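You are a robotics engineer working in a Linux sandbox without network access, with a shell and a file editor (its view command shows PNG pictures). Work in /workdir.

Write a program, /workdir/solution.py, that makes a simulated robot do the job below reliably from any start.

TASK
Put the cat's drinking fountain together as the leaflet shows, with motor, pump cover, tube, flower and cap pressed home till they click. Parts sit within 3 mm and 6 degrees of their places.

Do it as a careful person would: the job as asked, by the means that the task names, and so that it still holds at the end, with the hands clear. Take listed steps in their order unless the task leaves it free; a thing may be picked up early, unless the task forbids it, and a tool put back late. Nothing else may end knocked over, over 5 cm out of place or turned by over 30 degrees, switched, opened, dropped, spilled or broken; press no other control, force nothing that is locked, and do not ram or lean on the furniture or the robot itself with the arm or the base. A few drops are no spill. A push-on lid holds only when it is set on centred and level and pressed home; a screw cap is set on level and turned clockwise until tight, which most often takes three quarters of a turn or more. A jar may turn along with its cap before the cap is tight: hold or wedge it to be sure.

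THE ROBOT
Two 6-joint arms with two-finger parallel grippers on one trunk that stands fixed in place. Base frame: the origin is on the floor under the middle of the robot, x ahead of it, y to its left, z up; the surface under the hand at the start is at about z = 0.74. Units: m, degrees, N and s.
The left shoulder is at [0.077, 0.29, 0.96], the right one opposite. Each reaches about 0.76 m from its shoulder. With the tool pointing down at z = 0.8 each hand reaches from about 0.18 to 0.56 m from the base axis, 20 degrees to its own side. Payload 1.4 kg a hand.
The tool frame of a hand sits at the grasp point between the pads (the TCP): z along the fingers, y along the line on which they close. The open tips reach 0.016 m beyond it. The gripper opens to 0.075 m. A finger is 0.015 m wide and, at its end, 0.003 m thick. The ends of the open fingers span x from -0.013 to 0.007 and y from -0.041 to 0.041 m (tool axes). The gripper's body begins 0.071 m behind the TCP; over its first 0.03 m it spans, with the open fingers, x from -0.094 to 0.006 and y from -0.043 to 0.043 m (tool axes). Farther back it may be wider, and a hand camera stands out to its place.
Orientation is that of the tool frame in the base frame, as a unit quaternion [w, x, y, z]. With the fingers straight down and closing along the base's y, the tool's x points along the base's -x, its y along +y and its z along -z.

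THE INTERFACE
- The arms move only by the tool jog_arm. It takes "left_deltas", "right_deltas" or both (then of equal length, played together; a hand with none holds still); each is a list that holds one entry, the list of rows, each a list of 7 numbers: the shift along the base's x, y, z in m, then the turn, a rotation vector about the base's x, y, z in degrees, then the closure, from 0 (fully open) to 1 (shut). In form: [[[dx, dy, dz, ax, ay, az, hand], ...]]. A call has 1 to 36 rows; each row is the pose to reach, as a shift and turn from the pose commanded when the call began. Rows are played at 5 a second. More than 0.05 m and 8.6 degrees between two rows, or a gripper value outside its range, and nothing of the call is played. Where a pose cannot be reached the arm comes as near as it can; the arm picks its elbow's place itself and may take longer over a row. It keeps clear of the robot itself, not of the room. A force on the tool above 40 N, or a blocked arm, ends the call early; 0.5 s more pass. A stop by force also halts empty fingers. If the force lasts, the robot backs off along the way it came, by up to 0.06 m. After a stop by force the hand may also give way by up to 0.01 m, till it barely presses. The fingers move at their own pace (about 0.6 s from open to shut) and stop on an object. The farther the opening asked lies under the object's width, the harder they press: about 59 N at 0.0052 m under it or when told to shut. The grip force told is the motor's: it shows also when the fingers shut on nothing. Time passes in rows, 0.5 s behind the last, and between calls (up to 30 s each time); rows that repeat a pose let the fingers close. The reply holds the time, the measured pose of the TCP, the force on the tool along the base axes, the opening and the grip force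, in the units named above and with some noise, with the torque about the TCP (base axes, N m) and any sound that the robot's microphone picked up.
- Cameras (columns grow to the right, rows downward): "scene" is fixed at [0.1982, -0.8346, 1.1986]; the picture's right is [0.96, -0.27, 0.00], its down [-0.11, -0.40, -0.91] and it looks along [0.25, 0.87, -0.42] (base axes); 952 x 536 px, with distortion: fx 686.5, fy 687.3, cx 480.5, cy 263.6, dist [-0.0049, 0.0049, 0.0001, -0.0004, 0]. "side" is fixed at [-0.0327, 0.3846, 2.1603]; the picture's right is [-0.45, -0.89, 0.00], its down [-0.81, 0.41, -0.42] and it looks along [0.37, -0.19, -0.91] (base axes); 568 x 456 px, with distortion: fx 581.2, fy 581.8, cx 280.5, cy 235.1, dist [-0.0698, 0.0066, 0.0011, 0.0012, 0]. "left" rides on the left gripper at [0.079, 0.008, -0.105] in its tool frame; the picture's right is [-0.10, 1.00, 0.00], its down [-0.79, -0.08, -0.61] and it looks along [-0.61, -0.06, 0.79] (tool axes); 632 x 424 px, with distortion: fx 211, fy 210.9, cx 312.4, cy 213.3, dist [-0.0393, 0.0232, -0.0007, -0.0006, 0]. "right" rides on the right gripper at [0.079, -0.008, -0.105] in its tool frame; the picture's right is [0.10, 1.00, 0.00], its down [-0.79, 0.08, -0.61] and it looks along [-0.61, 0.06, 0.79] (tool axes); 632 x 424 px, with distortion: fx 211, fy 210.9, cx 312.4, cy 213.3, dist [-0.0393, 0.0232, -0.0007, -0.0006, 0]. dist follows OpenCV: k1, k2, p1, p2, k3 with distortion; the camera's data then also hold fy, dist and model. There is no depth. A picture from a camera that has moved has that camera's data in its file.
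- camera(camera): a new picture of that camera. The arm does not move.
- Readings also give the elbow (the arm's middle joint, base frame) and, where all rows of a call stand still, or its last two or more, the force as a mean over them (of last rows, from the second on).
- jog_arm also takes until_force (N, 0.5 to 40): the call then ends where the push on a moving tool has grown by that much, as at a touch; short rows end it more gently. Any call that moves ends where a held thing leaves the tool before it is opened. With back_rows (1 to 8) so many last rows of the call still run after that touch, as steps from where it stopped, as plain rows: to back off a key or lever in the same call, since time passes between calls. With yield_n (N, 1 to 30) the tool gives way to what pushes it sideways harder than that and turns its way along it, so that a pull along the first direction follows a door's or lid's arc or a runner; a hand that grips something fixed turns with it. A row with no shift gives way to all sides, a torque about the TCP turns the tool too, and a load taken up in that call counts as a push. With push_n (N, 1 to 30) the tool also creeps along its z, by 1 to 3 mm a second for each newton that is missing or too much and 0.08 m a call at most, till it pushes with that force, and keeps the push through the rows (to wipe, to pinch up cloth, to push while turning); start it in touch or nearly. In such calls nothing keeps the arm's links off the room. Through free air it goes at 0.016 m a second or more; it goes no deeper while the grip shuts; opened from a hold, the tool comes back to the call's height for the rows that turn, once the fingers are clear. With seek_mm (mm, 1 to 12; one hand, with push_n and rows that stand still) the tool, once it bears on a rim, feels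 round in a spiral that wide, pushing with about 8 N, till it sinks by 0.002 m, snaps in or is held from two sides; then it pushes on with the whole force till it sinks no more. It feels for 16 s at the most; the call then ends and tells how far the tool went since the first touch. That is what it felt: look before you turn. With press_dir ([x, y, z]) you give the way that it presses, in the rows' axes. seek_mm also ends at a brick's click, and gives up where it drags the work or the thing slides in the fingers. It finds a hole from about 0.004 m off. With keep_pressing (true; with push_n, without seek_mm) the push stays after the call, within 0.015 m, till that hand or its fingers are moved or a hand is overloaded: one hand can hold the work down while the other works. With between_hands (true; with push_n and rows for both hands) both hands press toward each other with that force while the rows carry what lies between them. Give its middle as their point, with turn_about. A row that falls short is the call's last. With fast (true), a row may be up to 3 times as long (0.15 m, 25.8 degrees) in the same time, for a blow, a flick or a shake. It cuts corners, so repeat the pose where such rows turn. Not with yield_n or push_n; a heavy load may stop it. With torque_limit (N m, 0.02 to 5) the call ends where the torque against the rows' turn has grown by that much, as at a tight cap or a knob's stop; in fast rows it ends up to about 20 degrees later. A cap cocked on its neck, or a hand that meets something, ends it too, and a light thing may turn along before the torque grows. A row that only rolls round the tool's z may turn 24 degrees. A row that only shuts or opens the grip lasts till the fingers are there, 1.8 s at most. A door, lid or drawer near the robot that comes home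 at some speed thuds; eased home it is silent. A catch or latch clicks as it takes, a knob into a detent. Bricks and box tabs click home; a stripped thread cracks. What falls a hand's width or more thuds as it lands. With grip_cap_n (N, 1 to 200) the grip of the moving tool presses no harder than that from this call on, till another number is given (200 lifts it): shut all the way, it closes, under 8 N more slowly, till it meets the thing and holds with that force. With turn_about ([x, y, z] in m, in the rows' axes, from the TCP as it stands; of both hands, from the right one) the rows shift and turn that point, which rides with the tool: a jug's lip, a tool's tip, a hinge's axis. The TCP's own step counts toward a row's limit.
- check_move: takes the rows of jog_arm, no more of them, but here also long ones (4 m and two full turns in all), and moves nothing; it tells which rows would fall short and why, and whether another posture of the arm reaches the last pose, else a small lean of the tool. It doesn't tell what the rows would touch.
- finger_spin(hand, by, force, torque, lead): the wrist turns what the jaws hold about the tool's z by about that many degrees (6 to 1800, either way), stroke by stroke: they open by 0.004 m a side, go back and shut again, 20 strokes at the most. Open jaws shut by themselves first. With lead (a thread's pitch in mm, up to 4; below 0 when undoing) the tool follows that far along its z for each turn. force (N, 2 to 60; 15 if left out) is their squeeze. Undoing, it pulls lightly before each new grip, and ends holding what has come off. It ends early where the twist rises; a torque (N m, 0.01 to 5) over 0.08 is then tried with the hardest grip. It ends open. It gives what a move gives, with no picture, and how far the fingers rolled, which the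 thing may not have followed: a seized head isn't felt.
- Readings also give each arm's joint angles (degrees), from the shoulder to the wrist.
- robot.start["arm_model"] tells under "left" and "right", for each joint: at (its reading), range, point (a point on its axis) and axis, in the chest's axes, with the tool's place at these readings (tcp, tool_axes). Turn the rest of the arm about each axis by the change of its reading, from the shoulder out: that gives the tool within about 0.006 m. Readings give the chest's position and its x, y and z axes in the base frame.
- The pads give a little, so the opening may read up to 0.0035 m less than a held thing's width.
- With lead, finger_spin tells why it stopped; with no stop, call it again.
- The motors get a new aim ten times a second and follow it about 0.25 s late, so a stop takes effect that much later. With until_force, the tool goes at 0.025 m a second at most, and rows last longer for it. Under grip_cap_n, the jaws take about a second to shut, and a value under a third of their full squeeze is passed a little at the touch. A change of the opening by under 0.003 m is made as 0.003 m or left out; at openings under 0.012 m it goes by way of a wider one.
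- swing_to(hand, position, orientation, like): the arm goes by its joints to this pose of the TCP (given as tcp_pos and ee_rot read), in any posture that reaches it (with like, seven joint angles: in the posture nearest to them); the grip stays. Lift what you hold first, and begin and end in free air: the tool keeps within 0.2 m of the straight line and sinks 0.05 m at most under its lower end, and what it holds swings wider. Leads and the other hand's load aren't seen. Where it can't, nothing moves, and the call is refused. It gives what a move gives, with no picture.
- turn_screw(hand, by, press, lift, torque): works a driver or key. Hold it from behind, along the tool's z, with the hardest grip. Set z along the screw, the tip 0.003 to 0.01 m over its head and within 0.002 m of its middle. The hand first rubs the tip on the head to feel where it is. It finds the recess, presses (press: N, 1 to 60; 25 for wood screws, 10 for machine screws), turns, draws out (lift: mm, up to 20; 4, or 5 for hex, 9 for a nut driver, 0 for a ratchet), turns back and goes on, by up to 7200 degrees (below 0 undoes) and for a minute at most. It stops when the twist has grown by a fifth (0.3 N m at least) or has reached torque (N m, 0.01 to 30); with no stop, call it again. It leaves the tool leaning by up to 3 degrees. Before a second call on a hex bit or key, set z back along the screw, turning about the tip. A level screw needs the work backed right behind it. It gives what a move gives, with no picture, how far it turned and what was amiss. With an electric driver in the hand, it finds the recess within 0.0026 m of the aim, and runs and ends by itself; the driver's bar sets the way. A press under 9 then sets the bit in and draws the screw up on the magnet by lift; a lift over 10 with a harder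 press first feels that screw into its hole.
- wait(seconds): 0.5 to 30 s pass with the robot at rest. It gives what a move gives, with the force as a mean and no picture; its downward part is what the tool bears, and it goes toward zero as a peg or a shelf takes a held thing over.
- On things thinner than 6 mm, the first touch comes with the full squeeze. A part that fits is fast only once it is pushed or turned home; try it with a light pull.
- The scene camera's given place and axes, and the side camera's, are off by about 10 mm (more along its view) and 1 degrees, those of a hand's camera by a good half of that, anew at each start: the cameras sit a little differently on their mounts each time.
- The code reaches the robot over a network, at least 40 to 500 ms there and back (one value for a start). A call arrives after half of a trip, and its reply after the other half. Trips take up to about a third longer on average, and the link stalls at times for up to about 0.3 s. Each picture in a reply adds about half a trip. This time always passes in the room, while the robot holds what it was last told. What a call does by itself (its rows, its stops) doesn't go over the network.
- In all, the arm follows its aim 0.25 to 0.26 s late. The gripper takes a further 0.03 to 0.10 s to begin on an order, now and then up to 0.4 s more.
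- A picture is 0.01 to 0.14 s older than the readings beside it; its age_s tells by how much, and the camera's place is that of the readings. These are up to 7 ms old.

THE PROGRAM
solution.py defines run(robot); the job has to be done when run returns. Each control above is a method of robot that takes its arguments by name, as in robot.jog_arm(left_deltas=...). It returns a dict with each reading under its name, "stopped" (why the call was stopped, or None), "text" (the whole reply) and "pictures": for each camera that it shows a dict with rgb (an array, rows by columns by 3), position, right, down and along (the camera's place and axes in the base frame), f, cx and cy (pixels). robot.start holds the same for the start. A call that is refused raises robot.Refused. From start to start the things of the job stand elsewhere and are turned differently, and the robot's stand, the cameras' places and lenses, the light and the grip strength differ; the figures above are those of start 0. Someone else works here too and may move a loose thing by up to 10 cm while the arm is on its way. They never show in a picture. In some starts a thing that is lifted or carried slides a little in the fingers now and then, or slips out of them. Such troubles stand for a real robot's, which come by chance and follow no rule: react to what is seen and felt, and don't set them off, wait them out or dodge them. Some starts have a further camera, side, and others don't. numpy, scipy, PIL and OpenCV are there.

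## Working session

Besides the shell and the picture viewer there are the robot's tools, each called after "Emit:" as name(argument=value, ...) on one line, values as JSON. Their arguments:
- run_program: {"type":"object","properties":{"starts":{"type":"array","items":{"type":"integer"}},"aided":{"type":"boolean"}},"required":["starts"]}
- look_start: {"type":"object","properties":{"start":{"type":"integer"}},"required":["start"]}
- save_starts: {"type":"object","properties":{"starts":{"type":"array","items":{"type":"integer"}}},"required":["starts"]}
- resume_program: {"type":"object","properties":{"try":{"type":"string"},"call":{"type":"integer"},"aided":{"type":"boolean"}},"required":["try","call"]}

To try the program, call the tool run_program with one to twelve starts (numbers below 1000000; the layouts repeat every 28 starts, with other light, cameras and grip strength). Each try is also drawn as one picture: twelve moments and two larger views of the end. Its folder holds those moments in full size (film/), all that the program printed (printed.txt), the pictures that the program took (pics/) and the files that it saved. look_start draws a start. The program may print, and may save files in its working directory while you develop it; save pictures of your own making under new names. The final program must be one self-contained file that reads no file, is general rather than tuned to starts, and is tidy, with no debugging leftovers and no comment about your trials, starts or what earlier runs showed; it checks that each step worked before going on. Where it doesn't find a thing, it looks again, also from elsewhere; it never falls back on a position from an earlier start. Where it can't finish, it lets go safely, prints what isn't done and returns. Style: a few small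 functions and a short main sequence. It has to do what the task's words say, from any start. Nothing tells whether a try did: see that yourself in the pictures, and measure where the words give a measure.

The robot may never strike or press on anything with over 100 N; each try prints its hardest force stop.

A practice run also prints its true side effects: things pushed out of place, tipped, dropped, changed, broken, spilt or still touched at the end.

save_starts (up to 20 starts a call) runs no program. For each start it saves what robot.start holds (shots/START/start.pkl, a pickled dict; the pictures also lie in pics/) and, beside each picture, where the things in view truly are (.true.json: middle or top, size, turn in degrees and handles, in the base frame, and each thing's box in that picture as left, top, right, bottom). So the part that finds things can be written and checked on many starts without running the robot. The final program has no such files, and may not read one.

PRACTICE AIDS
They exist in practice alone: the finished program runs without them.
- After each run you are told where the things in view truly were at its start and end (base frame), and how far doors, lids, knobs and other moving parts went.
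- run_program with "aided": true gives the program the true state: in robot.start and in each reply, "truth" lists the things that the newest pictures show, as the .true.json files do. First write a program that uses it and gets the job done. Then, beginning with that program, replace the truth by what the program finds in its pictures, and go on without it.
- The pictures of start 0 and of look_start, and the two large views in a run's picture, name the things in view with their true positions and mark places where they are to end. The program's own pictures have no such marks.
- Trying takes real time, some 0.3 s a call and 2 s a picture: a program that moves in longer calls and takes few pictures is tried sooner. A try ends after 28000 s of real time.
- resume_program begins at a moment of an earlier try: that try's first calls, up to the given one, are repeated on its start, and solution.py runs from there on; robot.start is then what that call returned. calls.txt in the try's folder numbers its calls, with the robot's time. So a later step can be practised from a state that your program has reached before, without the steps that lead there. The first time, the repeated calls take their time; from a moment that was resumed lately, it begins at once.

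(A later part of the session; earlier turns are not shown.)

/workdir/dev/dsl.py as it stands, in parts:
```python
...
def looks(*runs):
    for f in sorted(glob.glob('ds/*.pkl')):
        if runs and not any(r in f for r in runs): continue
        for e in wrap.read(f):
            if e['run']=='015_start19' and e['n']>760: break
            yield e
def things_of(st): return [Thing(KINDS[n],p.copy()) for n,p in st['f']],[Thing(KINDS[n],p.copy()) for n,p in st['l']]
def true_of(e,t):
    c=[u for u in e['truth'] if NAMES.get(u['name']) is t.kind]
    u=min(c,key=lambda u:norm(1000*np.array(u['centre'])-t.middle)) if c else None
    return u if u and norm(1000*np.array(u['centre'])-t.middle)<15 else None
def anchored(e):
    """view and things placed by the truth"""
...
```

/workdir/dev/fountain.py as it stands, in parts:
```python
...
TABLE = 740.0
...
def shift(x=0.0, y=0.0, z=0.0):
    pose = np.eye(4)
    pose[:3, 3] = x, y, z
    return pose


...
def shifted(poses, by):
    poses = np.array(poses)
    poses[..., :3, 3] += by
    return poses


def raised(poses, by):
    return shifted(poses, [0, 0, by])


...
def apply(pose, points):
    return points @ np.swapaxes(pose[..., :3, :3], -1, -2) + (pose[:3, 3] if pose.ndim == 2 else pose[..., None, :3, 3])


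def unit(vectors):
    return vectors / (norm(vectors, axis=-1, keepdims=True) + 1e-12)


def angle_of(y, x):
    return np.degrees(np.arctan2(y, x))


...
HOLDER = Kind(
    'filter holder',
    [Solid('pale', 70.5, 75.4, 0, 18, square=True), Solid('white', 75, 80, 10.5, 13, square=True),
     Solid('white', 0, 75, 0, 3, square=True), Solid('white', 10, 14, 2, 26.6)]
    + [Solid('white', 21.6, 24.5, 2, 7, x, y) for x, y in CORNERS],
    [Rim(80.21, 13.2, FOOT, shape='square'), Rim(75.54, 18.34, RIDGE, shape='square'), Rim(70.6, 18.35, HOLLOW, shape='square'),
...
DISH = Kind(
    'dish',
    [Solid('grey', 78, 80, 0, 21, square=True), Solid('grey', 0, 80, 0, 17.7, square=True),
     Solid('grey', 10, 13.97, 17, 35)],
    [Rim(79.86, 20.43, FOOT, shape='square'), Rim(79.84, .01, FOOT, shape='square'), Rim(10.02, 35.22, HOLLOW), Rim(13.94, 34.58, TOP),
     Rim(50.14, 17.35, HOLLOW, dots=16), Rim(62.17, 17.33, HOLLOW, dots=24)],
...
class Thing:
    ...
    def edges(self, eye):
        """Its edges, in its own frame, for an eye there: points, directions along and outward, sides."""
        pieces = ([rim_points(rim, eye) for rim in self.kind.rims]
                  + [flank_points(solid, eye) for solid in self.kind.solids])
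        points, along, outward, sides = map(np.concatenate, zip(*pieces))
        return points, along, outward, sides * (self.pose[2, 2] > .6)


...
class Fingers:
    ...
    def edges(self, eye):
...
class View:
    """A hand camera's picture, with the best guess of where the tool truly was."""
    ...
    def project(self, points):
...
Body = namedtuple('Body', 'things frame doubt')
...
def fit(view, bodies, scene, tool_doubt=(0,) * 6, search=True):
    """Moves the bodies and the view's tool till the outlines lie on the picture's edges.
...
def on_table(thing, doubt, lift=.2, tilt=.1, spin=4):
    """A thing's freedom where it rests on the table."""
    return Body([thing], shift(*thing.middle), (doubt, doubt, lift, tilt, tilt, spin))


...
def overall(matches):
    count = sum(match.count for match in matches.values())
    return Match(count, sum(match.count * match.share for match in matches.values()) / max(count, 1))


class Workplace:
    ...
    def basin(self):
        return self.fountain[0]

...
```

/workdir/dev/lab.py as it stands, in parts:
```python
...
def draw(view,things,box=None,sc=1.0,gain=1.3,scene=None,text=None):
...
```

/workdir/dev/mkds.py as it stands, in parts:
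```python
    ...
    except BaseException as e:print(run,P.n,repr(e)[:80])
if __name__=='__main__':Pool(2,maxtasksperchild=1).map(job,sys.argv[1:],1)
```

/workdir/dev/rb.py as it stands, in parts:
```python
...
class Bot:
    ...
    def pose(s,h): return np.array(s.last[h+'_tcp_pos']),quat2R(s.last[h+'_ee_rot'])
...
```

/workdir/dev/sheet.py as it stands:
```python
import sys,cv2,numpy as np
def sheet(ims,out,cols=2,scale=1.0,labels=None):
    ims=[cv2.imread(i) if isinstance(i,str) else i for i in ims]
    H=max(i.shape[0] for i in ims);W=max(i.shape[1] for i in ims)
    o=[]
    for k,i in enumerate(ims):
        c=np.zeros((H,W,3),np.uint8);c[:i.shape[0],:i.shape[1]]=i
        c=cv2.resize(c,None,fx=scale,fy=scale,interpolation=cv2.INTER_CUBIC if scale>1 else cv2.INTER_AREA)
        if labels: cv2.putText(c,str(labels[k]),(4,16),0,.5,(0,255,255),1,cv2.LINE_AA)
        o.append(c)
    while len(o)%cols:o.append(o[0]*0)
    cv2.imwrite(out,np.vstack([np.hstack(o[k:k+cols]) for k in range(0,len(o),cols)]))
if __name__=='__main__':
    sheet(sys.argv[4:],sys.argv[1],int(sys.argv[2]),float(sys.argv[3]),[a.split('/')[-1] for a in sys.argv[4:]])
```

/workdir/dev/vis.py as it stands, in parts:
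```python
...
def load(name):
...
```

```bash
cd /workdir/dev; cat > w1.py <<'E'
from dsl import *
class FA(Arm):
    def __init__(s,e,tool,doubt):
        s.e=e;s._tool=tool;s._d=doubt;s.mount=e['mount'];s.held=s.grip=None;s.hand=e['hand'];s.error=np.zeros(9)
    tool=property(lambda s:s._tool);width=property(lambda s:s.e['width']);reading=property(lambda s:s.e['reading'])
    def doubt(s,r):return s._d
    def learn(s,r,seen):s._tool=seen
def rel(e,basin,t):
    u,b=true_of(e,t),true_of(e,basin)
    if not(u and b):return np.full(3,np.nan)
    d=1000*(np.array(u['centre'])-b['centre'])-(t.middle-basin.middle);return d
prev=None
for e in looks('019_start1.','019_start5','019_start12','015'):
    if e['held'] is None: prev=None;continue
    f,l=things_of(e['post']);t=l[e['held']]
    if not t.kind.square or norm((t.middle-f[0].middle)[:2])>30:continue
    t.pose=e['pre']['tool']@e['pre']['grip'];d0=rel(e,f[0],t)
    t.pose=e['post']['tool']@e['post']['grip'];d=rel(e,f[0],t)
    o=e.get('other')
    if not o:
        if prev is None:print(e['run'],e['n'],t.kind.name,'pre',d0,'post',d)
        prev=1;continue
    v=View(o['pic'],o['post'],o['mount'],o['width']);t.pose=raised(t.pose,d[2])
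    m=fit(v,[on_table(t,4,.1,1,1.5)],f+l)[t]
    ray=unit(t.middle-v.eye)
    print(e['run'],e['n'],t.kind.name,'first' if prev is None else '     ','pre',d0,'post',d,'zfix',rel(e,f[0],t),'%.2f'%m.share,'ray',np.round(ray*10));prev=1
E
python w1.py
```

```text
015_start0 526 filter holder pre [-1.1 -2.  -1.9] post [-1.5 -1.3 -1.9]
015_start0 737 dish pre [-3.1 -5.7 -1.1] post [-4.3 -5.8 -1.3]
015_start19 458 filter holder pre [ 1.4  0.9 -0.4] post [ 0.8 -0.4  1.3]
015_start19 663 dish pre [-1.9 -2.2 -3.3] post [-2.  -2.2 -3.4]
015_start2 684 filter holder pre [ 0.8 -0.9 -3.8] post [ 1.9 -0.1 -2.1]
015_start2 896 dish pre [ 0.3 -1.5  1.8] post [-0.2 -0.9  2.9]
019_start1 851 filter holder first pre [ 1.3 -6.2 -4.1] post [ 2.1  1.2 -2.5] zfix [-3.8 -1.9 -0.1] 0.66 ray [ 9.  4. -3.]
019_start1 855 filter holder       pre [ 2.2  2.1 -2.9] post [ 3.4  1.9 -2.7] zfix [ 7.5 -1.   0.2] 0.45 ray [ 8.  4. -3.]
019_start1 858 filter holder       pre [ 3.5  1.4 -2.5] post [ 3.9  2.2 -3.4] zfix [-4.  -1.9 -0.1] 0.69 ray [ 8.  4. -3.]
019_start1 865 filter holder       pre [ 4.1  1.6 -2.9] post [ 4.1  1.6 -2.9] zfix [-2.2 -1.6 -0.1] 0.69 ray [ 8.  4. -3.]
019_start1 871 filter holder       pre [ 4.5  1.7 -1.7] post [ 4.3  1.4 -3. ] zfix [-2.3 -1.8 -0.1] 0.68 ray [ 8.  4. -3.]
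019_start1 879 filter holder       pre [ 3.7  1.4 -2.9] post [ 3.7  1.5 -2.9] zfix [-2.6 -1.7 -0.1] 0.69 ray [ 8.  4. -3.]
019_start1 883 filter holder       pre [ 3.6  1.2 -2.5] post [ 3.5  1.5 -2.8] zfix [-2.7 -1.6 -0.1] 0.69 ray [ 8.  4. -3.]
019_start1 891 filter holder       pre [ 4.1  1.5 -2.8] post [ 4.3  1.7 -3. ] zfix [-2.4 -1.6 -0.1] 0.69 ray [ 8.  4. -3.]
019_start1 896 filter holder       pre [ 4.4  2.5 -3.2] post [ 3.8  1.8 -3. ] zfix [-2.8 -1.5 -0.1] 0.69 ray [ 8.  4. -3.]
019_start1 904 filter holder       pre [ 3.5  1.  -3.3] post [ 3.7  1.4 -3.1] zfix [-3.1 -1.9 -0.1] 0.67 ray [ 8.  4. -3.]
019_start1 938 filter holder first pre [ 2.4 -1.  -2.7] post [ 3.3  2.1 -2.7] zfix [-3.3 -1.2 -0.1] 0.67 ray [ 9.  4. -3.]
019_start1 944 filter holder       pre [ 2.7  2.1 -3.5] post [ 3.3  1.5 -2.8] zfix [-3.2 -1.8 -0.1] 0.70 ray [ 8.  4. -3.]
019_start1 950 filter holder       pre [ 3.6  1.9 -2.3] post [ 3.   1.7 -2.4] zfix [-2.5 -0.9 -0.1] 0.72 ray [ 8.  4. -3.]
019_start1 953 filter holder       pre [ 3.   2.2 -2.7] post [ 2.9  1.9 -2.4] zfix [-2.5 -0.8 -0.1] 0.71 ray [ 8.  4. -3.]
019_start1 958 filter holder       pre [ 3.1  1.7 -0.8] post [ 2.4  1.4 -2.3] zfix [-2.9 -1.  -0.1] 0.69 ray [ 8.  4. -3.]
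019_start1 966 filter holder       pre [ 3.8  1.2 -3.2] post [ 3.4  1.  -2.5] zfix [-2.2 -1.7 -0.1] 0.71 ray [ 8.  4. -3.]
019_start1 972 filter holder       pre [ 2.   0.1 -1.5] post [ 2.1  0.7 -2.3] zfix [-2.9 -1.8 -0.1] 0.70 ray [ 8.  4. -3.]
019_start1 979 filter holder       pre [ 2.9  2.3 -2.5] post [ 2.9  1.5 -2.5] zfix [-2.7 -1.1 -0.1] 0.69 ray [ 8.  4. -3.]
019_start1 984 filter holder       pre [ 2.2  1.2 -2.8] post [ 2.6  1.6 -2.3] zfix [-2.6 -0.9 -0.1] 0.69 ray [ 8.  4. -3.]
019_start1 990 filter holder       pre [ 1.7  0.3 -3.2] post [ 2.3  0.8 -2.4] zfix [-3.1 -1.8 -0.1] 0.70 ray [ 8.  4. -3.]
019_start1 994 filter holder       pre [ 2.2  0.9 -2.4] post [ 2.6  1.3 -2.4] zfix [-2.9 -1.4 -0.1] 0.69 ray [ 8.  4. -3.]
019_start1 1000 filter holder       pre [ 3.3  1.3 -1.6] post [ 2.9  1.  -2.5] zfix [-2.9 -1.7 -0.1] 0.69 ray [ 8.  4. -3.]
019_start1 1004 filter holder       pre [ 4.9  2.8 -2.8] post [ 4.   1.8 -2.7] zfix [-2.1 -1.1 -0.1] 0.71 ray [ 8.  4. -3.]
019_start1 1011 filter holder       pre [ 4.6  2.1 -2.8] post [ 3.8  1.3 -2.7] zfix [-2.2 -1.5 -0.1] 0.72 ray [ 8.  4. -3.]
019_start1 1018 filter holder       pre [ 1.6  0.6 -4.3] post [ 2.4  1.1 -3.1] zfix [-4.3 -2.1 -0.1] 0.67 ray [ 8.  4. -3.]
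019_start1 1022 filter holder       pre [ 2.3  1.  -3.2] post [ 2.7  1.7 -2.9] zfix [-3.8 -1.4 -0.1] 0.69 ray [ 8.  4. -3.]
019_start1 1029 filter holder       pre [ 2.9  1.3 -1.8] post [ 2.7  1.4 -2.4] zfix [-2.7 -1.1 -0.1] 0.70 ray [ 8.  4. -3.]
019_start1 1047 filter holder       pre [ 3.1  6.2 -1.2] post [ 2.9  6.6 -1.7] zfix [ 0.6  5.5 -0. ] 0.75 ray [ 8.  4. -5.]
019_start1 1343 dish first pre [ 0.4 -0.3 -0.7] post [0.5 0.5 0.6] zfix [ 1.3 -0.6  0. ] 0.90 ray [ 7. -7. -3.]
019_start1 1346 dish       pre [ 1.2 -1.5  1.8] post [ 0.4 -0.7  1.2] zfix [ 2.1 -2.8  0. ] 0.77 ray [ 7. -7. -3.]
019_start1 1351 dish       pre [0.2 0.2 0.2] post [ 0.6 -0.   1.1] zfix [ 2.1 -1.7  0. ] 0.78 ray [ 7. -7. -4.]
019_start1 1365 dish       pre [1.7 0.1 1.9] post [2.7 1.1 2.4] zfix [ 5.1 -1.9 -0. ] 0.80 ray [ 6. -6. -5.]
019_start12 471 filter holder first pre [ 2.5  5.  -4.5] post [ 4.8  4.6 -4.7] zfix [11.  -1.6 -0. ] 0.35 ray [ 6.  7. -3.]
019_start12 474 filter holder       pre [ 4.2  4.7 -4.5] post [ 4.2  4.7 -4.5] zfix [11.1 -0.7 -0.1] 0.37 ray [ 6.  7. -3.]
019_start12 478 filter holder       pre [ 4.6  4.7 -3.8] post [ 5.4  5.5 -5. ] zfix [10.5 -0.4 -0. ] 0.36 ray [ 6.  7. -3.]
019_start12 484 filter holder       pre [ 4.5  4.5 -3.4] post [ 5.   5.6 -5.2] zfix [ 9.5 -0.5 -0. ] 0.35 ray [ 6.  7. -3.]
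019_start12 514 filter holder first pre [ 4.1  6.4 -3.8] post [ 4.1  6.4 -3.7] zfix [10.4 -0.6  0. ] 0.32 ray [ 6.  7. -3.]
019_start12 517 filter holder       pre [ 4.9  6.5 -3.5] post [ 4.9  6.5 -3.5] zfix [11.7 -1.5 -0.1] 0.34 ray [ 6.  7. -3.]
019_start12 520 filter holder       pre [ 4.4  6.8 -3. ] post [ 6.   6.2 -5. ] zfix [11.  -0.3 -0.1] 0.36 ray [ 6.  7. -3.]
019_start12 527 filter holder       pre [ 5.4  6.3 -3.3] post [ 5.6  6.5 -5. ] zfix [10.8  0.  -0. ] 0.36 ray [ 6.  7. -3.]
019_start12 558 filter holder first pre [ 5.9  6.1 -3.6] post [ 5.9  6.2 -3.5] zfix [10.7 -1.2 -0.1] 0.34 ray [ 6.  7. -3.]
019_start12 561 filter holder       pre [ 7.4  6.9 -2.9] post [ 7.   7.4 -5.4] zfix [11.5 -0.2 -0.1] 0.35 ray [ 6.  7. -3.]
019_start12 568 filter holder       pre [ 6.4  6.5 -3.5] post [ 7.   7.1 -5.4] zfix [11.1 -0.  -0.1] 0.35 ray [ 6.  7. -3.]
019_start12 615 filter holder first pre [ 1.9  2.5 -3.3] post [ 3.9  3.8 -3.1] zfix [10.9 -0.5  0.2] 0.34 ray [ 6.  7. -3.]
019_start12 618 filter holder       pre [ 2.7  2.8 -2.6] post [ 2.7  2.8 -2.6] zfix [11.  -0.4  0.2] 0.35 ray [ 6.  7. -3.]
019_start12 621 filter holder       pre [ 2.8  3.7 -2.6] post [ 4.8  5.4 -4. ] zfix [10.7  0.6  0.1] 0.36 ray [ 6.  7. -3.]
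019_start12 628 filter holder       pre [ 4.4  4.2 -2.9] post [ 5.4  5.3 -3.9] zfix [12.   0.5  0. ] 0.34 ray [ 6.  7. -3.]
019_start12 662 filter holder first pre [ 4.   5.9 -3.2] post [ 4.   5.9 -3.2] zfix [nan nan nan] 0.33 ray [ 6.  7. -3.]
019_start12 665 filter holder       pre [ 4.6  6.6 -4.2] post [ 6.   6.6 -5.1] zfix [10.7 -0.3 -0.1] 0.36 ray [ 6.  7. -3.]
019_start12 670 filter holder       pre [ 6.6  6.9 -3.4] post [ 7.1  7.4 -4.8] zfix [11.4  1.3  0. ] 0.35 ray [ 6.  7. -3.]
019_start12 719 filter holder first pre [ 3.1  2.  -3.6] post [ 3.1  2.  -3.6] zfix [nan nan nan] 0.34 ray [ 6.  7. -3.]
019_start12 722 filter holder       pre [ 3.7  3.2 -3.8] post [ 3.7  3.2 -3.8] zfix [nan nan nan] 0.35 ray [ 6.  7. -3.]
019_start12 726 filter holder       pre [ 2.7  1.8 -3.4] post [ 3.7  3.7 -3.5] zfix [nan nan nan] 0.36 ray [ 6.  7. -3.]
019_start12 730 filter holder       pre [ 2.6  3.2 -2.9] post [ 3.7  4.6 -3.5] zfix [10.5  1.   0.1] 0.37 ray [ 6.  7. -3.]
019_start12 737 filter holder       pre [ 4.1  3.5 -2.9] post [ 5.1  4.7 -3.9] zfix [nan nan nan] 0.36 ray [ 6.  7. -3.]
019_start12 775 filter holder first pre [ 3.6  3.3 -4.1] post [ 3.6  3.3 -4.1] zfix [9.4 0.  0.1] 0.35 ray [ 6.  7. -3.]
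019_start12 778 filter holder       pre [ 2.9  2.2 -3.6] post [ 3.1  4.7 -3.2] zfix [10.2  0.8  0.1] 0.34 ray [ 6.  7. -3.]
019_start12 781 filter holder       pre [ 3.8  4.5 -3.2] post [ 4.6  5.3 -3.9] zfix [nan nan nan] 0.36 ray [ 6.  7. -3.]
019_start12 785 filter holder       pre [ 4.6  4.8 -3.3] post [ 5.3  5.2 -4.3] zfix [nan nan nan] 0.35 ray [ 6.  7. -3.]
019_start12 790 filter holder       pre [ 5.1  5.1 -3.2] post [ 5.7  5.7 -4.6] zfix [nan nan nan] 0.36 ray [ 6.  7. -3.]
019_start12 822 filter holder first pre [ 7.3  4.6 -3. ] post [ 7.3  4.6 -2.9] zfix [nan nan nan] 0.35 ray [ 6.  7. -3.]
019_start12 825 filter holder       pre [ 8.   6.  -3.1] post [ 8.   6.  -3.1] zfix [nan nan nan] 0.34 ray [ 6.  7. -3.]
019_start12 832 filter holder       pre [ 8.6  5.6 -2.6] post [ 6.9  6.7 -5. ] zfix [10.8  0.5 -0.1] 0.36 ray [ 6.  7. -3.]
019_start12 869 filter holder first pre [ 4.5  2.5 -4. ] post [ 4.5  2.5 -3.9] zfix [nan nan nan] 0.34 ray [ 6.  7. -3.]
019_start12 873 filter holder       pre [ 3.5  2.2 -4. ] post [ 4.3  5.  -3.7] zfix [nan nan nan] 0.36 ray [ 6.  7. -3.]
019_start12 876 filter holder       pre [ 4.5  4.4 -4.5] post [ 5.6  5.4 -4.7] zfix [10.6 -0.7 -0. ] 0.36 ray [ 6.  7. -3.]
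019_start12 880 filter holder       pre [ 5.   5.2 -3.3] post [ 5.5  5.8 -4.6] zfix [nan nan nan] 0.36 ray [ 6.  7. -3.]
019_start12 885 filter holder       pre [ 5.3  6.2 -3.6] post [ 5.8  6.8 -4.7] zfix [nan nan nan] 0.36 ray [ 6.  7. -3.]
019_start12 933 filter holder first pre [ 4.4  4.9 -3. ] post [ 6.1  5.6 -3.6] zfix [nan nan nan] 0.32 ray [ 6.  7. -3.]
019_start12 936 filter holder       pre [ 5.7  6.  -4.2] post [ 6.1  6.  -4.5] zfix [nan nan nan] 0.34 ray [ 6.  7. -3.]
019_start12 940 filter holder       pre [ 6.   5.8 -3.5] post [ 6.1  6.3 -4.7] zfix [nan nan nan] 0.37 ray [ 6.  7. -3.]
019_start12 990 filter holder first pre [ 3.4  5.9 -3.3] post [ 3.4  5.9 -3.3] zfix [-2.6 -2.5 -0.2] 0.43 ray [ 7.  7. -3.]
019_start12 993 filter holder       pre [ 3.3  6.  -4.2] post [ 5.2  5.8 -5. ] zfix [ 8.7 -1.2 -0. ] 0.35 ray [ 6.  7. -3.]
019_start12 996 filter holder       pre [ 4.9  6.  -4. ] post [ 5.6  6.8 -4.6] zfix [nan nan nan] 0.38 ray [ 6.  7. -3.]
019_start12 999 filter holder       pre [ 4.8  6.1 -4.7] post [ 5.4  6.1 -4.4] zfix [nan nan nan] 0.36 ray [ 6.  7. -3.]
019_start12 1005 filter holder       pre [ 6.   5.7 -3.1] post [ 6.   5.8 -4.7] zfix [nan nan nan] 0.37 ray [ 6.  7. -3.]
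019_start12 1041 filter holder first pre [ 5.5  6.7 -3.7] post [ 5.5  6.7 -3.7] zfix [nan nan nan] 0.35 ray [ 6.  7. -3.]
019_start12 1044 filter holder       pre [nan nan nan] post [nan nan nan] zfix [nan nan nan] 0.00 ray [nan nan nan]
019_start12 1051 filter holder       pre [nan nan nan] post [nan nan nan] zfix [nan nan nan] 0.00 ray [nan nan nan]
019_start12 1082 filter holder first pre [ 6.2  3.3 -3.7] post [ 6.   5.8 -3.8] zfix [nan nan nan] 0.33 ray [ 6.  7. -3.]
019_start12 1085 filter holder       pre [ 5.2  4.3 -4.2] post [ 5.7  5.3 -4.1] zfix [nan nan nan] 0.37 ray [ 6.  7. -3.]
019_start12 1088 filter holder       pre [ 5.6  6.  -4.7] post [nan nan nan] zfix [nan nan nan] 0.00 ray [nan nan nan]
019_start12 1095 filter holder       pre [ 5.7  6.7 -3.3] post [ 6.1  6.8 -5. ] zfix [nan nan nan] 0.37 ray [ 6.  7. -3.]
019_start12 1130 filter holder first pre [nan nan nan] post [nan nan nan] zfix [nan nan nan] 0.00 ray [nan nan nan]
019_start12 1133 filter holder       pre [nan nan nan] post [nan nan nan] zfix [nan nan nan] 0.00 ray [nan nan nan]
019_start12 1136 filter holder       pre [nan nan nan] post [nan nan nan] zfix [nan nan nan] 0.00 ray [nan nan nan]
019_start5 507 filter holder first pre [-0.2 -0.9 -3.6] post [ 2.2  1.8 -2.4] zfix [-1.9 -1.5 -0. ] 0.77 ray [ 7.  6. -3.]
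019_start5 510 filter holder       pre [ 2.   2.8 -2.3] post [ 3.5  3.6 -3.2] zfix [-1.9 -1.2 -0.1] 0.77 ray [ 7.  6. -3.]
019_start5 513 filter holder       pre [ 3.6  3.6 -3. ] post [ 4.2  3.2 -3.9] zfix [9.5 7.5 0.1] 0.51 ray [ 7.  6. -4.]
019_start5 517 filter holder       pre [ 4.3  3.6 -3.2] post [ 4.5  4.1 -4. ] zfix [-1.9 -1.5 -0.1] 0.71 ray [ 7.  6. -4.]
019_start5 521 filter holder       pre [ 4.4  3.6 -3.3] post [ 4.7  3.4 -4.3] zfix [-2.2 -2.8 -0.1] 0.74 ray [ 7.  6. -4.]
019_start5 529 filter holder       pre [ 4.3  2.9 -3.5] post [ 4.1  3.4 -4.1] zfix [9.1 7.5 0.1] 0.52 ray [ 7.  6. -4.]
019_start5 564 filter holder first pre [ 5.8  3.5 -2.2] post [ 6.   4.6 -4.5] zfix [9.  7.4 0.1] 0.64 ray [ 7.  6. -3.]
019_start5 567 filter holder       pre [ 5.7  3.6 -4.1] post [ 5.7  5.  -3.9] zfix [-1.  -0.8 -0.1] 0.74 ray [ 7.  6. -3.]
019_start5 573 filter holder       pre [ 5.8  5.  -3.2] post [ 5.2  4.9 -3.9] zfix [10.1  8.7  0.1] 0.53 ray [ 7.  6. -3.]
019_start5 580 filter holder       pre [ 6.7  5.9 -3.4] post [ 6.1  5.1 -3.8] zfix [11.   8.7  0.1] 0.55 ray [ 7.  6. -3.]
019_start5 587 filter holder       pre [ 5.6  5.6 -2.7] post [ 5.   5.2 -3.7] zfix [10.2  8.8  0.1] 0.55 ray [ 7.  6. -3.]
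019_start5 592 filter holder       pre [ 5.4  5.1 -3.3] post [ 4.9  4.7 -3.7] zfix [-1.6 -0.7 -0.1] 0.76 ray [ 7.  6. -3.]
019_start5 623 filter holder first pre [ 3.6  2.6 -1.9] post [ 4.2  4.3 -2.9] zfix [-1.   0.2 -0.1] 0.76 ray [ 7.  6. -3.]
019_start5 628 filter holder       pre [ 4.5  4.4 -3.6] post [ 5.1  5.1 -3.5] zfix [-0.8  0.  -0.1] 0.75 ray [ 7.  6. -3.]
019_start5 632 filter holder       pre [ 4.9  5.2 -3.2] post [ 4.6  4.7 -4. ] zfix [-2.1 -0.9 -0.2] 0.77 ray [ 7.  6. -3.]
019_start5 638 filter holder       pre [ 5.7  5.5 -2.8] post [ 5.7  5.4 -4.1] zfix [-1.3 -0.5 -0.1] 0.70 ray [ 7.  6. -3.]
019_start5 646 filter holder       pre [ 4.9  4.1 -3.4] post [ 4.7  4.4 -3.8] zfix [-1.7 -1.  -0.1] 0.74 ray [ 7.  6. -3.]
019_start5 677 filter holder first pre [ 6.6  4.7 -2. ] post [ 6.6  5.7 -4.1] zfix [-0.4  0.1 -0.1] 0.79 ray [ 7.  6. -3.]
019_start5 680 filter holder       pre [ 5.9  6.8 -5. ] post [ 5.7  6.  -4.8] zfix [-2.4 -1.2 -0.2] 0.73 ray [ 7.  6. -3.]
019_start5 687 filter holder       pre [ 5.6  5.  -2.9] post [ 4.8  4.7 -4.1] zfix [-1.8 -1.  -0.2] 0.75 ray [ 7.  6. -4.]
019_start5 694 filter holder       pre [ 5.8  6.2 -3.2] post [ 5.   5.4 -4.2] zfix [-1.8 -0.6 -0.2] 0.69 ray [ 7.  6. -4.]
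019_start5 727 filter holder first pre [ 6.4  3.5 -2.7] post [ 6.   5.3 -4.2] zfix [10.4  8.9  0.2] 0.65 ray [ 7.  6. -3.]
019_start5 733 filter holder       pre [ 5.6  5.7 -4.3] post [ 5.9  5.1 -4.7] zfix [-1.9 -1.6 -0.1] 0.74 ray [ 7.  6. -3.]
019_start5 740 filter holder       pre [ 5.8  5.1 -3.3] post [ 5.5  4.9 -4.6] zfix [9.6 8.1 0.1] 0.45 ray [ 7.  6. -4.]
019_start5 747 filter holder       pre [ 5.8  4.4 -3.1] post [ 5.3  4.8 -4.4] zfix [9.7 8.5 0.1] 0.44 ray [ 7.  6. -4.]
019_start5 778 filter holder first pre [ 6.   3.3 -2.9] post [ 5.7  5.4 -4.3] zfix [9.9 8.6 0.2] 0.67 ray [ 7.  6. -3.]
019_start5 783 filter holder       pre [ 5.8  6.2 -4.4] post [ 5.7  5.6 -4.5] zfix [9.6 8.4 0.2] 0.48 ray [ 7.  6. -3.]
019_start5 789 filter holder       pre [ 6.4  5.4 -3.4] post [ 5.4  4.4 -4.2] zfix [10.   7.9  0.2] 0.48 ray [ 7.  6. -4.]
019_start5 794 filter holder       pre [ 6.1  5.9 -3.3] post [ 5.6  4.7 -4.3] zfix [9.9 8.4 0.1] 0.47 ray [ 7.  6. -4.]
019_start5 830 filter holder first pre [ 4.8  4.3 -3.6] post [ 5.5  5.8 -4.5] zfix [9.1 9.1 0.2] 0.63 ray [ 7.  6. -3.]
019_start5 833 filter holder       pre [ 5.   4.7 -5. ] post [ 5.4  5.3 -4.3] zfix [-1.9 -1.1 -0.2] 0.73 ray [ 7.  6. -3.]
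019_start5 838 filter holder       pre [ 5.5  4.9 -3.4] post [ 5.4  4.8 -4.5] zfix [9.7 8.2 0.1] 0.50 ray [ 7.  6. -4.]
019_start5 844 filter holder       pre [ 5.1  4.9 -3.2] post [ 5.4  4.8 -4.5] zfix [9.7 8.3 0.1] 0.46 ray [ 7.  6. -4.]
019_start5 877 filter holder first pre [ 6.9  4.5 -3.1] post [ 7.   5.8 -5.1] zfix [9.1 8.2 0.1] 0.64 ray [ 7.  6. -3.]
019_start5 880 filter holder       pre [ 7.6  7.6 -5.2] post [ 7.6  6.8 -5.4] zfix [10.3  8.8  0.1] 0.56 ray [ 7.  6. -3.]
019_start5 887 filter holder       pre [ 8.3  6.9 -3.6] post [ 7.3  6.1 -5. ] zfix [10.2  8.2  0.1] 0.47 ray [ 7.  6. -4.]
019_start5 918 filter holder first pre [ 4.2  2.6 -4.2] post [ 5.2  4.7 -3.9] zfix [-1.5 -0.7 -0.1] 0.74 ray [ 7.  6. -3.]
019_start5 922 filter holder       pre [ 5.2  4.7 -5. ] post [ 5.6  5.3 -4.7] zfix [9.7 7.8 0.1] 0.53 ray [ 7.  6. -3.]
019_start5 927 filter holder       pre [ 5.5  5.6 -3.2] post [ 5.5  4.9 -4.6] zfix [-2.1 -1.4 -0.2] 0.71 ray [ 7.  6. -3.]
019_start5 932 filter holder       pre [ 6.6  5.5 -3.5] post [ 6.1  5.1 -4.5] zfix [-1.2 -1.3 -0.2] 0.75 ray [ 7.  6. -3.]
019_start5 969 filter holder first pre [ 4.4  3.  -3.6] post [ 4.8  5.1 -4. ] zfix [9.4 9.1 0.2] 0.61 ray [ 7.  6. -3.]
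019_start5 972 filter holder       pre [ 3.9  5.7 -5.7] post [ 4.7  5.6 -4.9] zfix [-3.7 -1.4 -0.2] 0.71 ray [ 7.  6. -3.]
019_start5 979 filter holder       pre [ 5.6  5.6 -3.3] post [ 5.4  5.  -4.8] zfix [9.4 7.9 0.1] 0.50 ray [ 7.  6. -4.]
019_start5 985 filter holder       pre [ 6.4  5.  -3.4] post [ 5.5  5.  -4.8] zfix [-2.5 -1.7 -0.2] 0.74 ray [ 7.  6. -3.]
019_start5 1020 filter holder first pre [ 4.1  3.  -4.1] post [ 4.2  4.9 -4.4] zfix [-3.6 -1.2 -0.1] 0.74 ray [ 7.  6. -3.]
019_start5 1023 filter holder       pre [ 4.4  4.6 -4.7] post [ 4.7  5.1 -5.1] zfix [7.8 7.3 0.1] 0.53 ray [ 7.  6. -3.]
019_start5 1030 filter holder       pre [ 5.   5.7 -3.1] post [ 5.   5.3 -4.9] zfix [-2.9 -1.6 -0.2] 0.69 ray [ 7.  6. -4.]
019_start5 1063 filter holder first pre [ 6.5  4.  -3.1] post [ 6.   5.9 -5.1] zfix [8.7 8.3 0.2] 0.60 ray [ 7.  6. -3.]
019_start5 1067 filter holder       pre [ 5.6  5.9 -5. ] post [ 5.9  5.9 -5.2] zfix [-2.8 -0.8 -0.1] 0.72 ray [ 7.  6. -3.]
019_start5 1074 filter holder       pre [ 6.6  6.  -3.3] post [ 5.7  5.4 -5. ] zfix [9.  8.2 0.1] 0.48 ray [ 7.  6. -4.]
019_start5 1107 filter holder first pre [ 6.   4.9 -4.5] post [ 6.2  6.3 -5.2] zfix [9.1 8.5 0.1] 0.63 ray [ 7.  6. -3.]
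019_start5 1110 filter holder       pre [ 5.1  5.8 -4.9] post [ 5.3  6.1 -5. ] zfix [-3.  -0.8 -0.2] 0.71 ray [ 7.  6. -3.]
019_start5 1117 filter holder       pre [ 5.   5.3 -3.5] post [ 4.8  5.4 -4.8] zfix [8.7 8.2 0.1] 0.48 ray [ 7.  6. -4.]
019_start5 1150 filter holder first pre [ 4.2  4.4 -4.3] post [ 5.   5.9 -4.7] zfix [8.5 8.7 0.1] 0.65 ray [ 7.  6. -3.]
019_start5 1153 filter holder       pre [ 4.6  5.2 -5.2] post [ 5.3  5.8 -5.3] zfix [ 7.2 -1.6  0. ] 0.59 ray [ 7.  6. -3.]
```

```bash
cd /workdir/dev; cat > sh5.py <<'E'
from dsl import *
def rel(e,basin,t):
    u,b=true_of(e,t),true_of(e,basin)
    return 1000*(np.array(u['centre'])-b['centre'])-(t.middle-basin.middle)
ims=[]
for run,n in [a.split(':') for a in sys.argv[1:]]:
  for e in looks(run+'.'):
    if e['n']>=int(n) and e.get('other'):
        o=e['other'];f,l=things_of(e['post']);v=View(o['pic'],o['post'],o['mount'],o['width']);t=l[e['held']];t.pose=e['post']['tool']@e['post']['grip']
        t.pose=shifted(t.pose,rel(e,f[0],t))
        c=v.project(f[0].middle+[0,0,50]).astype(int);box=(c[0]-90,c[1]-70,c[0]+90,c[1]+70)
        print(norm(v.eye-t.middle),v.eye-t.middle)
        ims+=[draw(v,f+l,box,4.4,1.0,text=str(e['n'])),draw(v,[],box,4.4,1.0)];break
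sheet(ims,'../v/a.png',2)
E
python sh5.py 019_start5:517 019_start12:478
```

```text
356.57048589876547 [-256.6 -213.1  125.9]
351.392959878591 [-228.1 -242.1  113.3]
```

View /workdir/v/a.png

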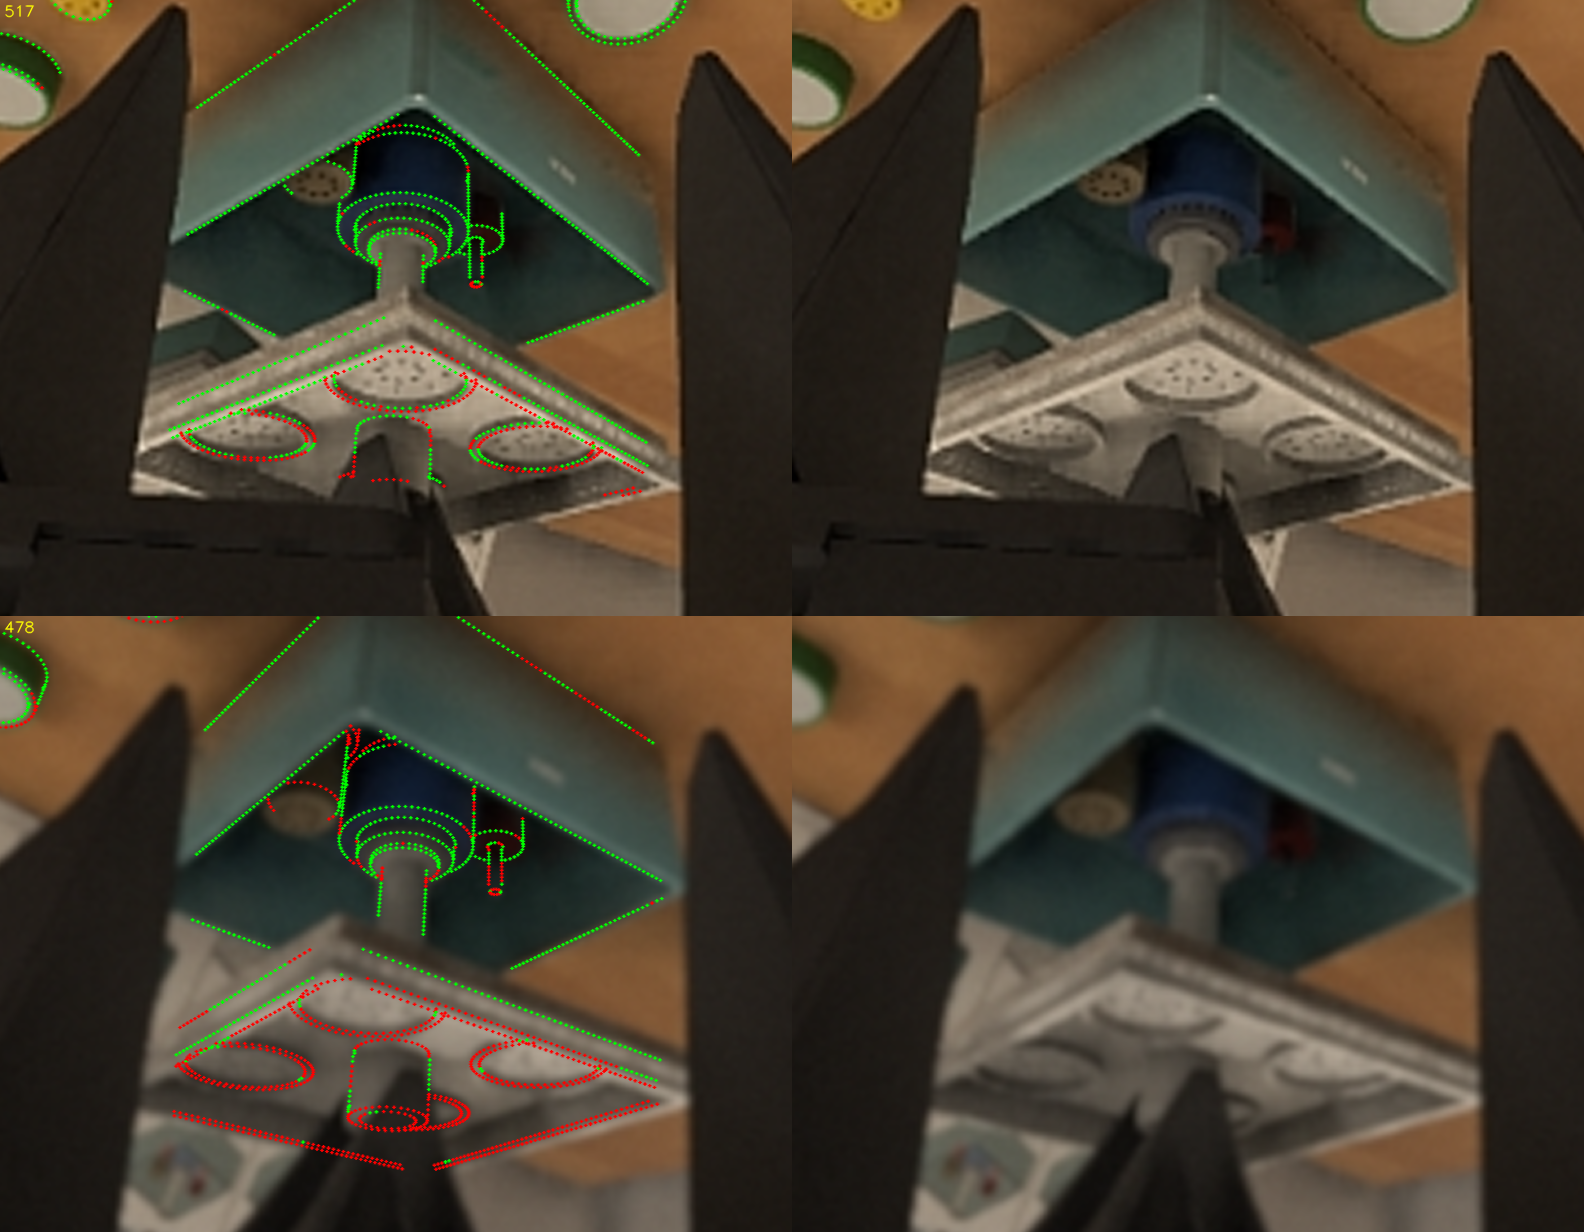

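```bash
cd /workdir/dev; cat > w2.py <<'E'
from lab import *
for d in sorted(glob.glob('../shots/*/start.pkl'),key=lambda s:int(s.split('/')[2])):
    s=pickle.load(open(d,'rb'));p=s['pictures']['scene'];pos=1000*np.array(p['position']);v=np.array([480,0,840])-pos
    print(d.split('/')[2],pos.round(),'bear %.0f elev %.0f mm/px %.2f'%(angle_of(v[1],v[0]),angle_of(-v[2],norm(v[:2])),norm(v)/p['f']),p['rgb'].shape[:2],'side' in s['pictures'],end=' | ' if int(d.split('/')[2])%2==0 else '\n')
E
python w2.py
cat > w3.py <<'E'
from dsl import *
from multiprocessing import Pool
def job(run):
    out=[]
    for k,e in enumerate(looks(run+'.')):
        if k%2:continue
        v,ts,held,alls=anchored(e)
        for t in ts:
            if t.kind not in(HOLDER,DISH) or t is held or t.pose[2,3]>TABLE+2:continue
            d=norm(t.middle-v.eye)
            if d>420:continue
            oth=[o for o in ts if o is not t and o is not held and norm(o.middle-v.eye)<400]
            if len(oth)<3:continue
            m=fit(v,[Body(oth,shift(),(0,)*6)],alls,(3,3,3,.5,.5,.5),search=False)
            if overall(m).count<300:continue
            p=t.middle;P=t.pose;m=fit(v,[on_table(t,4,4,1,1.5)],alls)[t];ray=unit(p-v.eye)
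            full=len(t.edges(apply(inv(t.pose),v.eye))[0]);px=v.project(p)
            out.append((t.kind.name,run,d,np.degrees(np.arcsin(-ray[2])),m.count,m.share,ray@(t.middle-p),abs(px[0]-316)));t.pose=P
    return out
if __name__=='__main__':
    O=sum(Pool(2).map(job,[f[3:-4] for f in sorted(glob.glob('ds/*.pkl'))],1),[]);pickle.dump(O,open('w3.pkl','wb'))
    for k in('filter holder','dish'):
        for d0,d1 in((120,220),(220,280),(280,340),(340,420)):
            for e0,e1 in((15,32),(32,45),(45,90)):
                o=[x for x in O if x[0]==k and d0<=x[2]<d1 and e0<=x[3]<e1 and x[4]>(450 if k!='dish' else 200)]
                if len(o)>2:print(k,d0,e0,len(o),len({x[1] for x in o}),'share %.2f'%np.median([x[5] for x in o]),np.percentile([x[6] for x in o],[10,50,90]))
E
time python w3.py
```

```text
0 [ 198. -835. 1199.] bear 71 elev 22 mm/px 1.39 (536, 952) True | 1 [  14. -803. 1276.] bear 60 elev 25 mm/px 1.66 (536, 952) True
2 [ 168. -874. 1291.] bear 70 elev 26 mm/px 1.64 (536, 952) True | 3 [ 639. -847. 1315.] bear 101 elev 29 mm/px 1.62 (536, 952) True
4 [ -31. -725. 1311.] bear 55 elev 28 mm/px 1.40 (536, 952) True | 5 [  127. -1110.  1222.] bear 72 elev 18 mm/px 1.71 (536, 952) True
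6 [ -249. -1114.  1193.] bear 57 elev 15 mm/px 1.92 (536, 952) True | 7 [  224. -1003.  1082.] bear 76 elev 13 mm/px 1.48 (536, 952) True
8 [  -21. -1171.  1456.] bear 67 elev 26 mm/px 1.97 (536, 952) True | 9 [ 508. -913. 1274.] bear 92 elev 25 mm/px 1.60 (536, 952) True
10 [ 115. -886. 1078.] bear 68 elev 14 mm/px 1.40 (536, 952) True | 11 [-133. -856. 1132.] bear 54 elev 16 mm/px 1.52 (536, 952) True
12 [  35. -823. 1172.] bear 62 elev 20 mm/px 1.56 (536, 952) True | 13 [ -57. -929. 1220.] bear 60 elev 19 mm/px 1.59 (536, 952) True
14 [  19.   22. 1471.] bear -3 elev 54 mm/px 1.76 (536, 952) True | 15 [ 247. -915. 1157.] bear 76 elev 19 mm/px 1.39 (536, 952) True
16 [ -180. -1070.  1222.] bear 58 elev 17 mm/px 1.83 (536, 952) True | 17 [  67. -922. 1123.] bear 66 elev 16 mm/px 1.46 (536, 952) True
18 [  -48. -1261.  1275.] bear 67 elev 18 mm/px 2.00 (536, 952) True | 19 [  27. -834. 1241.] bear 61 elev 23 mm/px 1.44 (536, 952) True
20 [ 587. -879. 1164.] bear 97 elev 20 mm/px 1.35 (536, 952) True | 21 [  148. -1280.  1124.] bear 75 elev 12 mm/px 1.89 (536, 952) True
22 [  396. -1205.  1378.] bear 86 elev 24 mm/px 1.84 (536, 952) True | 23 [ 722. -985. 1162.] bear 104 elev 18 mm/px 1.48 (536, 952) True
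24 [  87. -993. 1101.] bear 68 elev 14 mm/px 1.53 (536, 952) True | 25 [ 147. -968. 1214.] bear 71 elev 20 mm/px 1.59 (536, 952) True
26 [ 168. -958. 1103.] bear 72 elev 15 mm/px 1.45 (536, 952) True | 27 [  42. -755. 1082.] bear 60 elev 16 mm/px 1.26 (536, 952) True
filter holder 120 32 4 2 share 0.96 [-1.4 -0.6  1.1]
filter holder 220 15 11 6 share 0.83 [-0.7 -0.1  0.6]
filter holder 220 32 3 2 share 0.88 [0.4 1.  1.5]
filter holder 280 15 26 9 share 0.84 [-0.6  0.   0.9]
filter holder 280 32 20 5 share 0.91 [-1.4  0.1  0.9]
filter holder 340 15 15 6 share 0.72 [-2.5 -0.9  0.2]
dish 220 15 9 4 share 0.88 [-1.5 -1.   0.1]
dish 220 32 6 3 share 0.89 [-1.1 -0.9  2.2]
dish 280 15 10 4 share 0.95 [0.7 1.7 2.3]
dish 280 32 3 2 share 0.82 [-1.8 -1.7  0.5]
dish 340 15 26 7 share 0.90 [-0.6  0.6  2.2]
real	0m18.423s
user	0m31.249s
sys	0m1.255s
```

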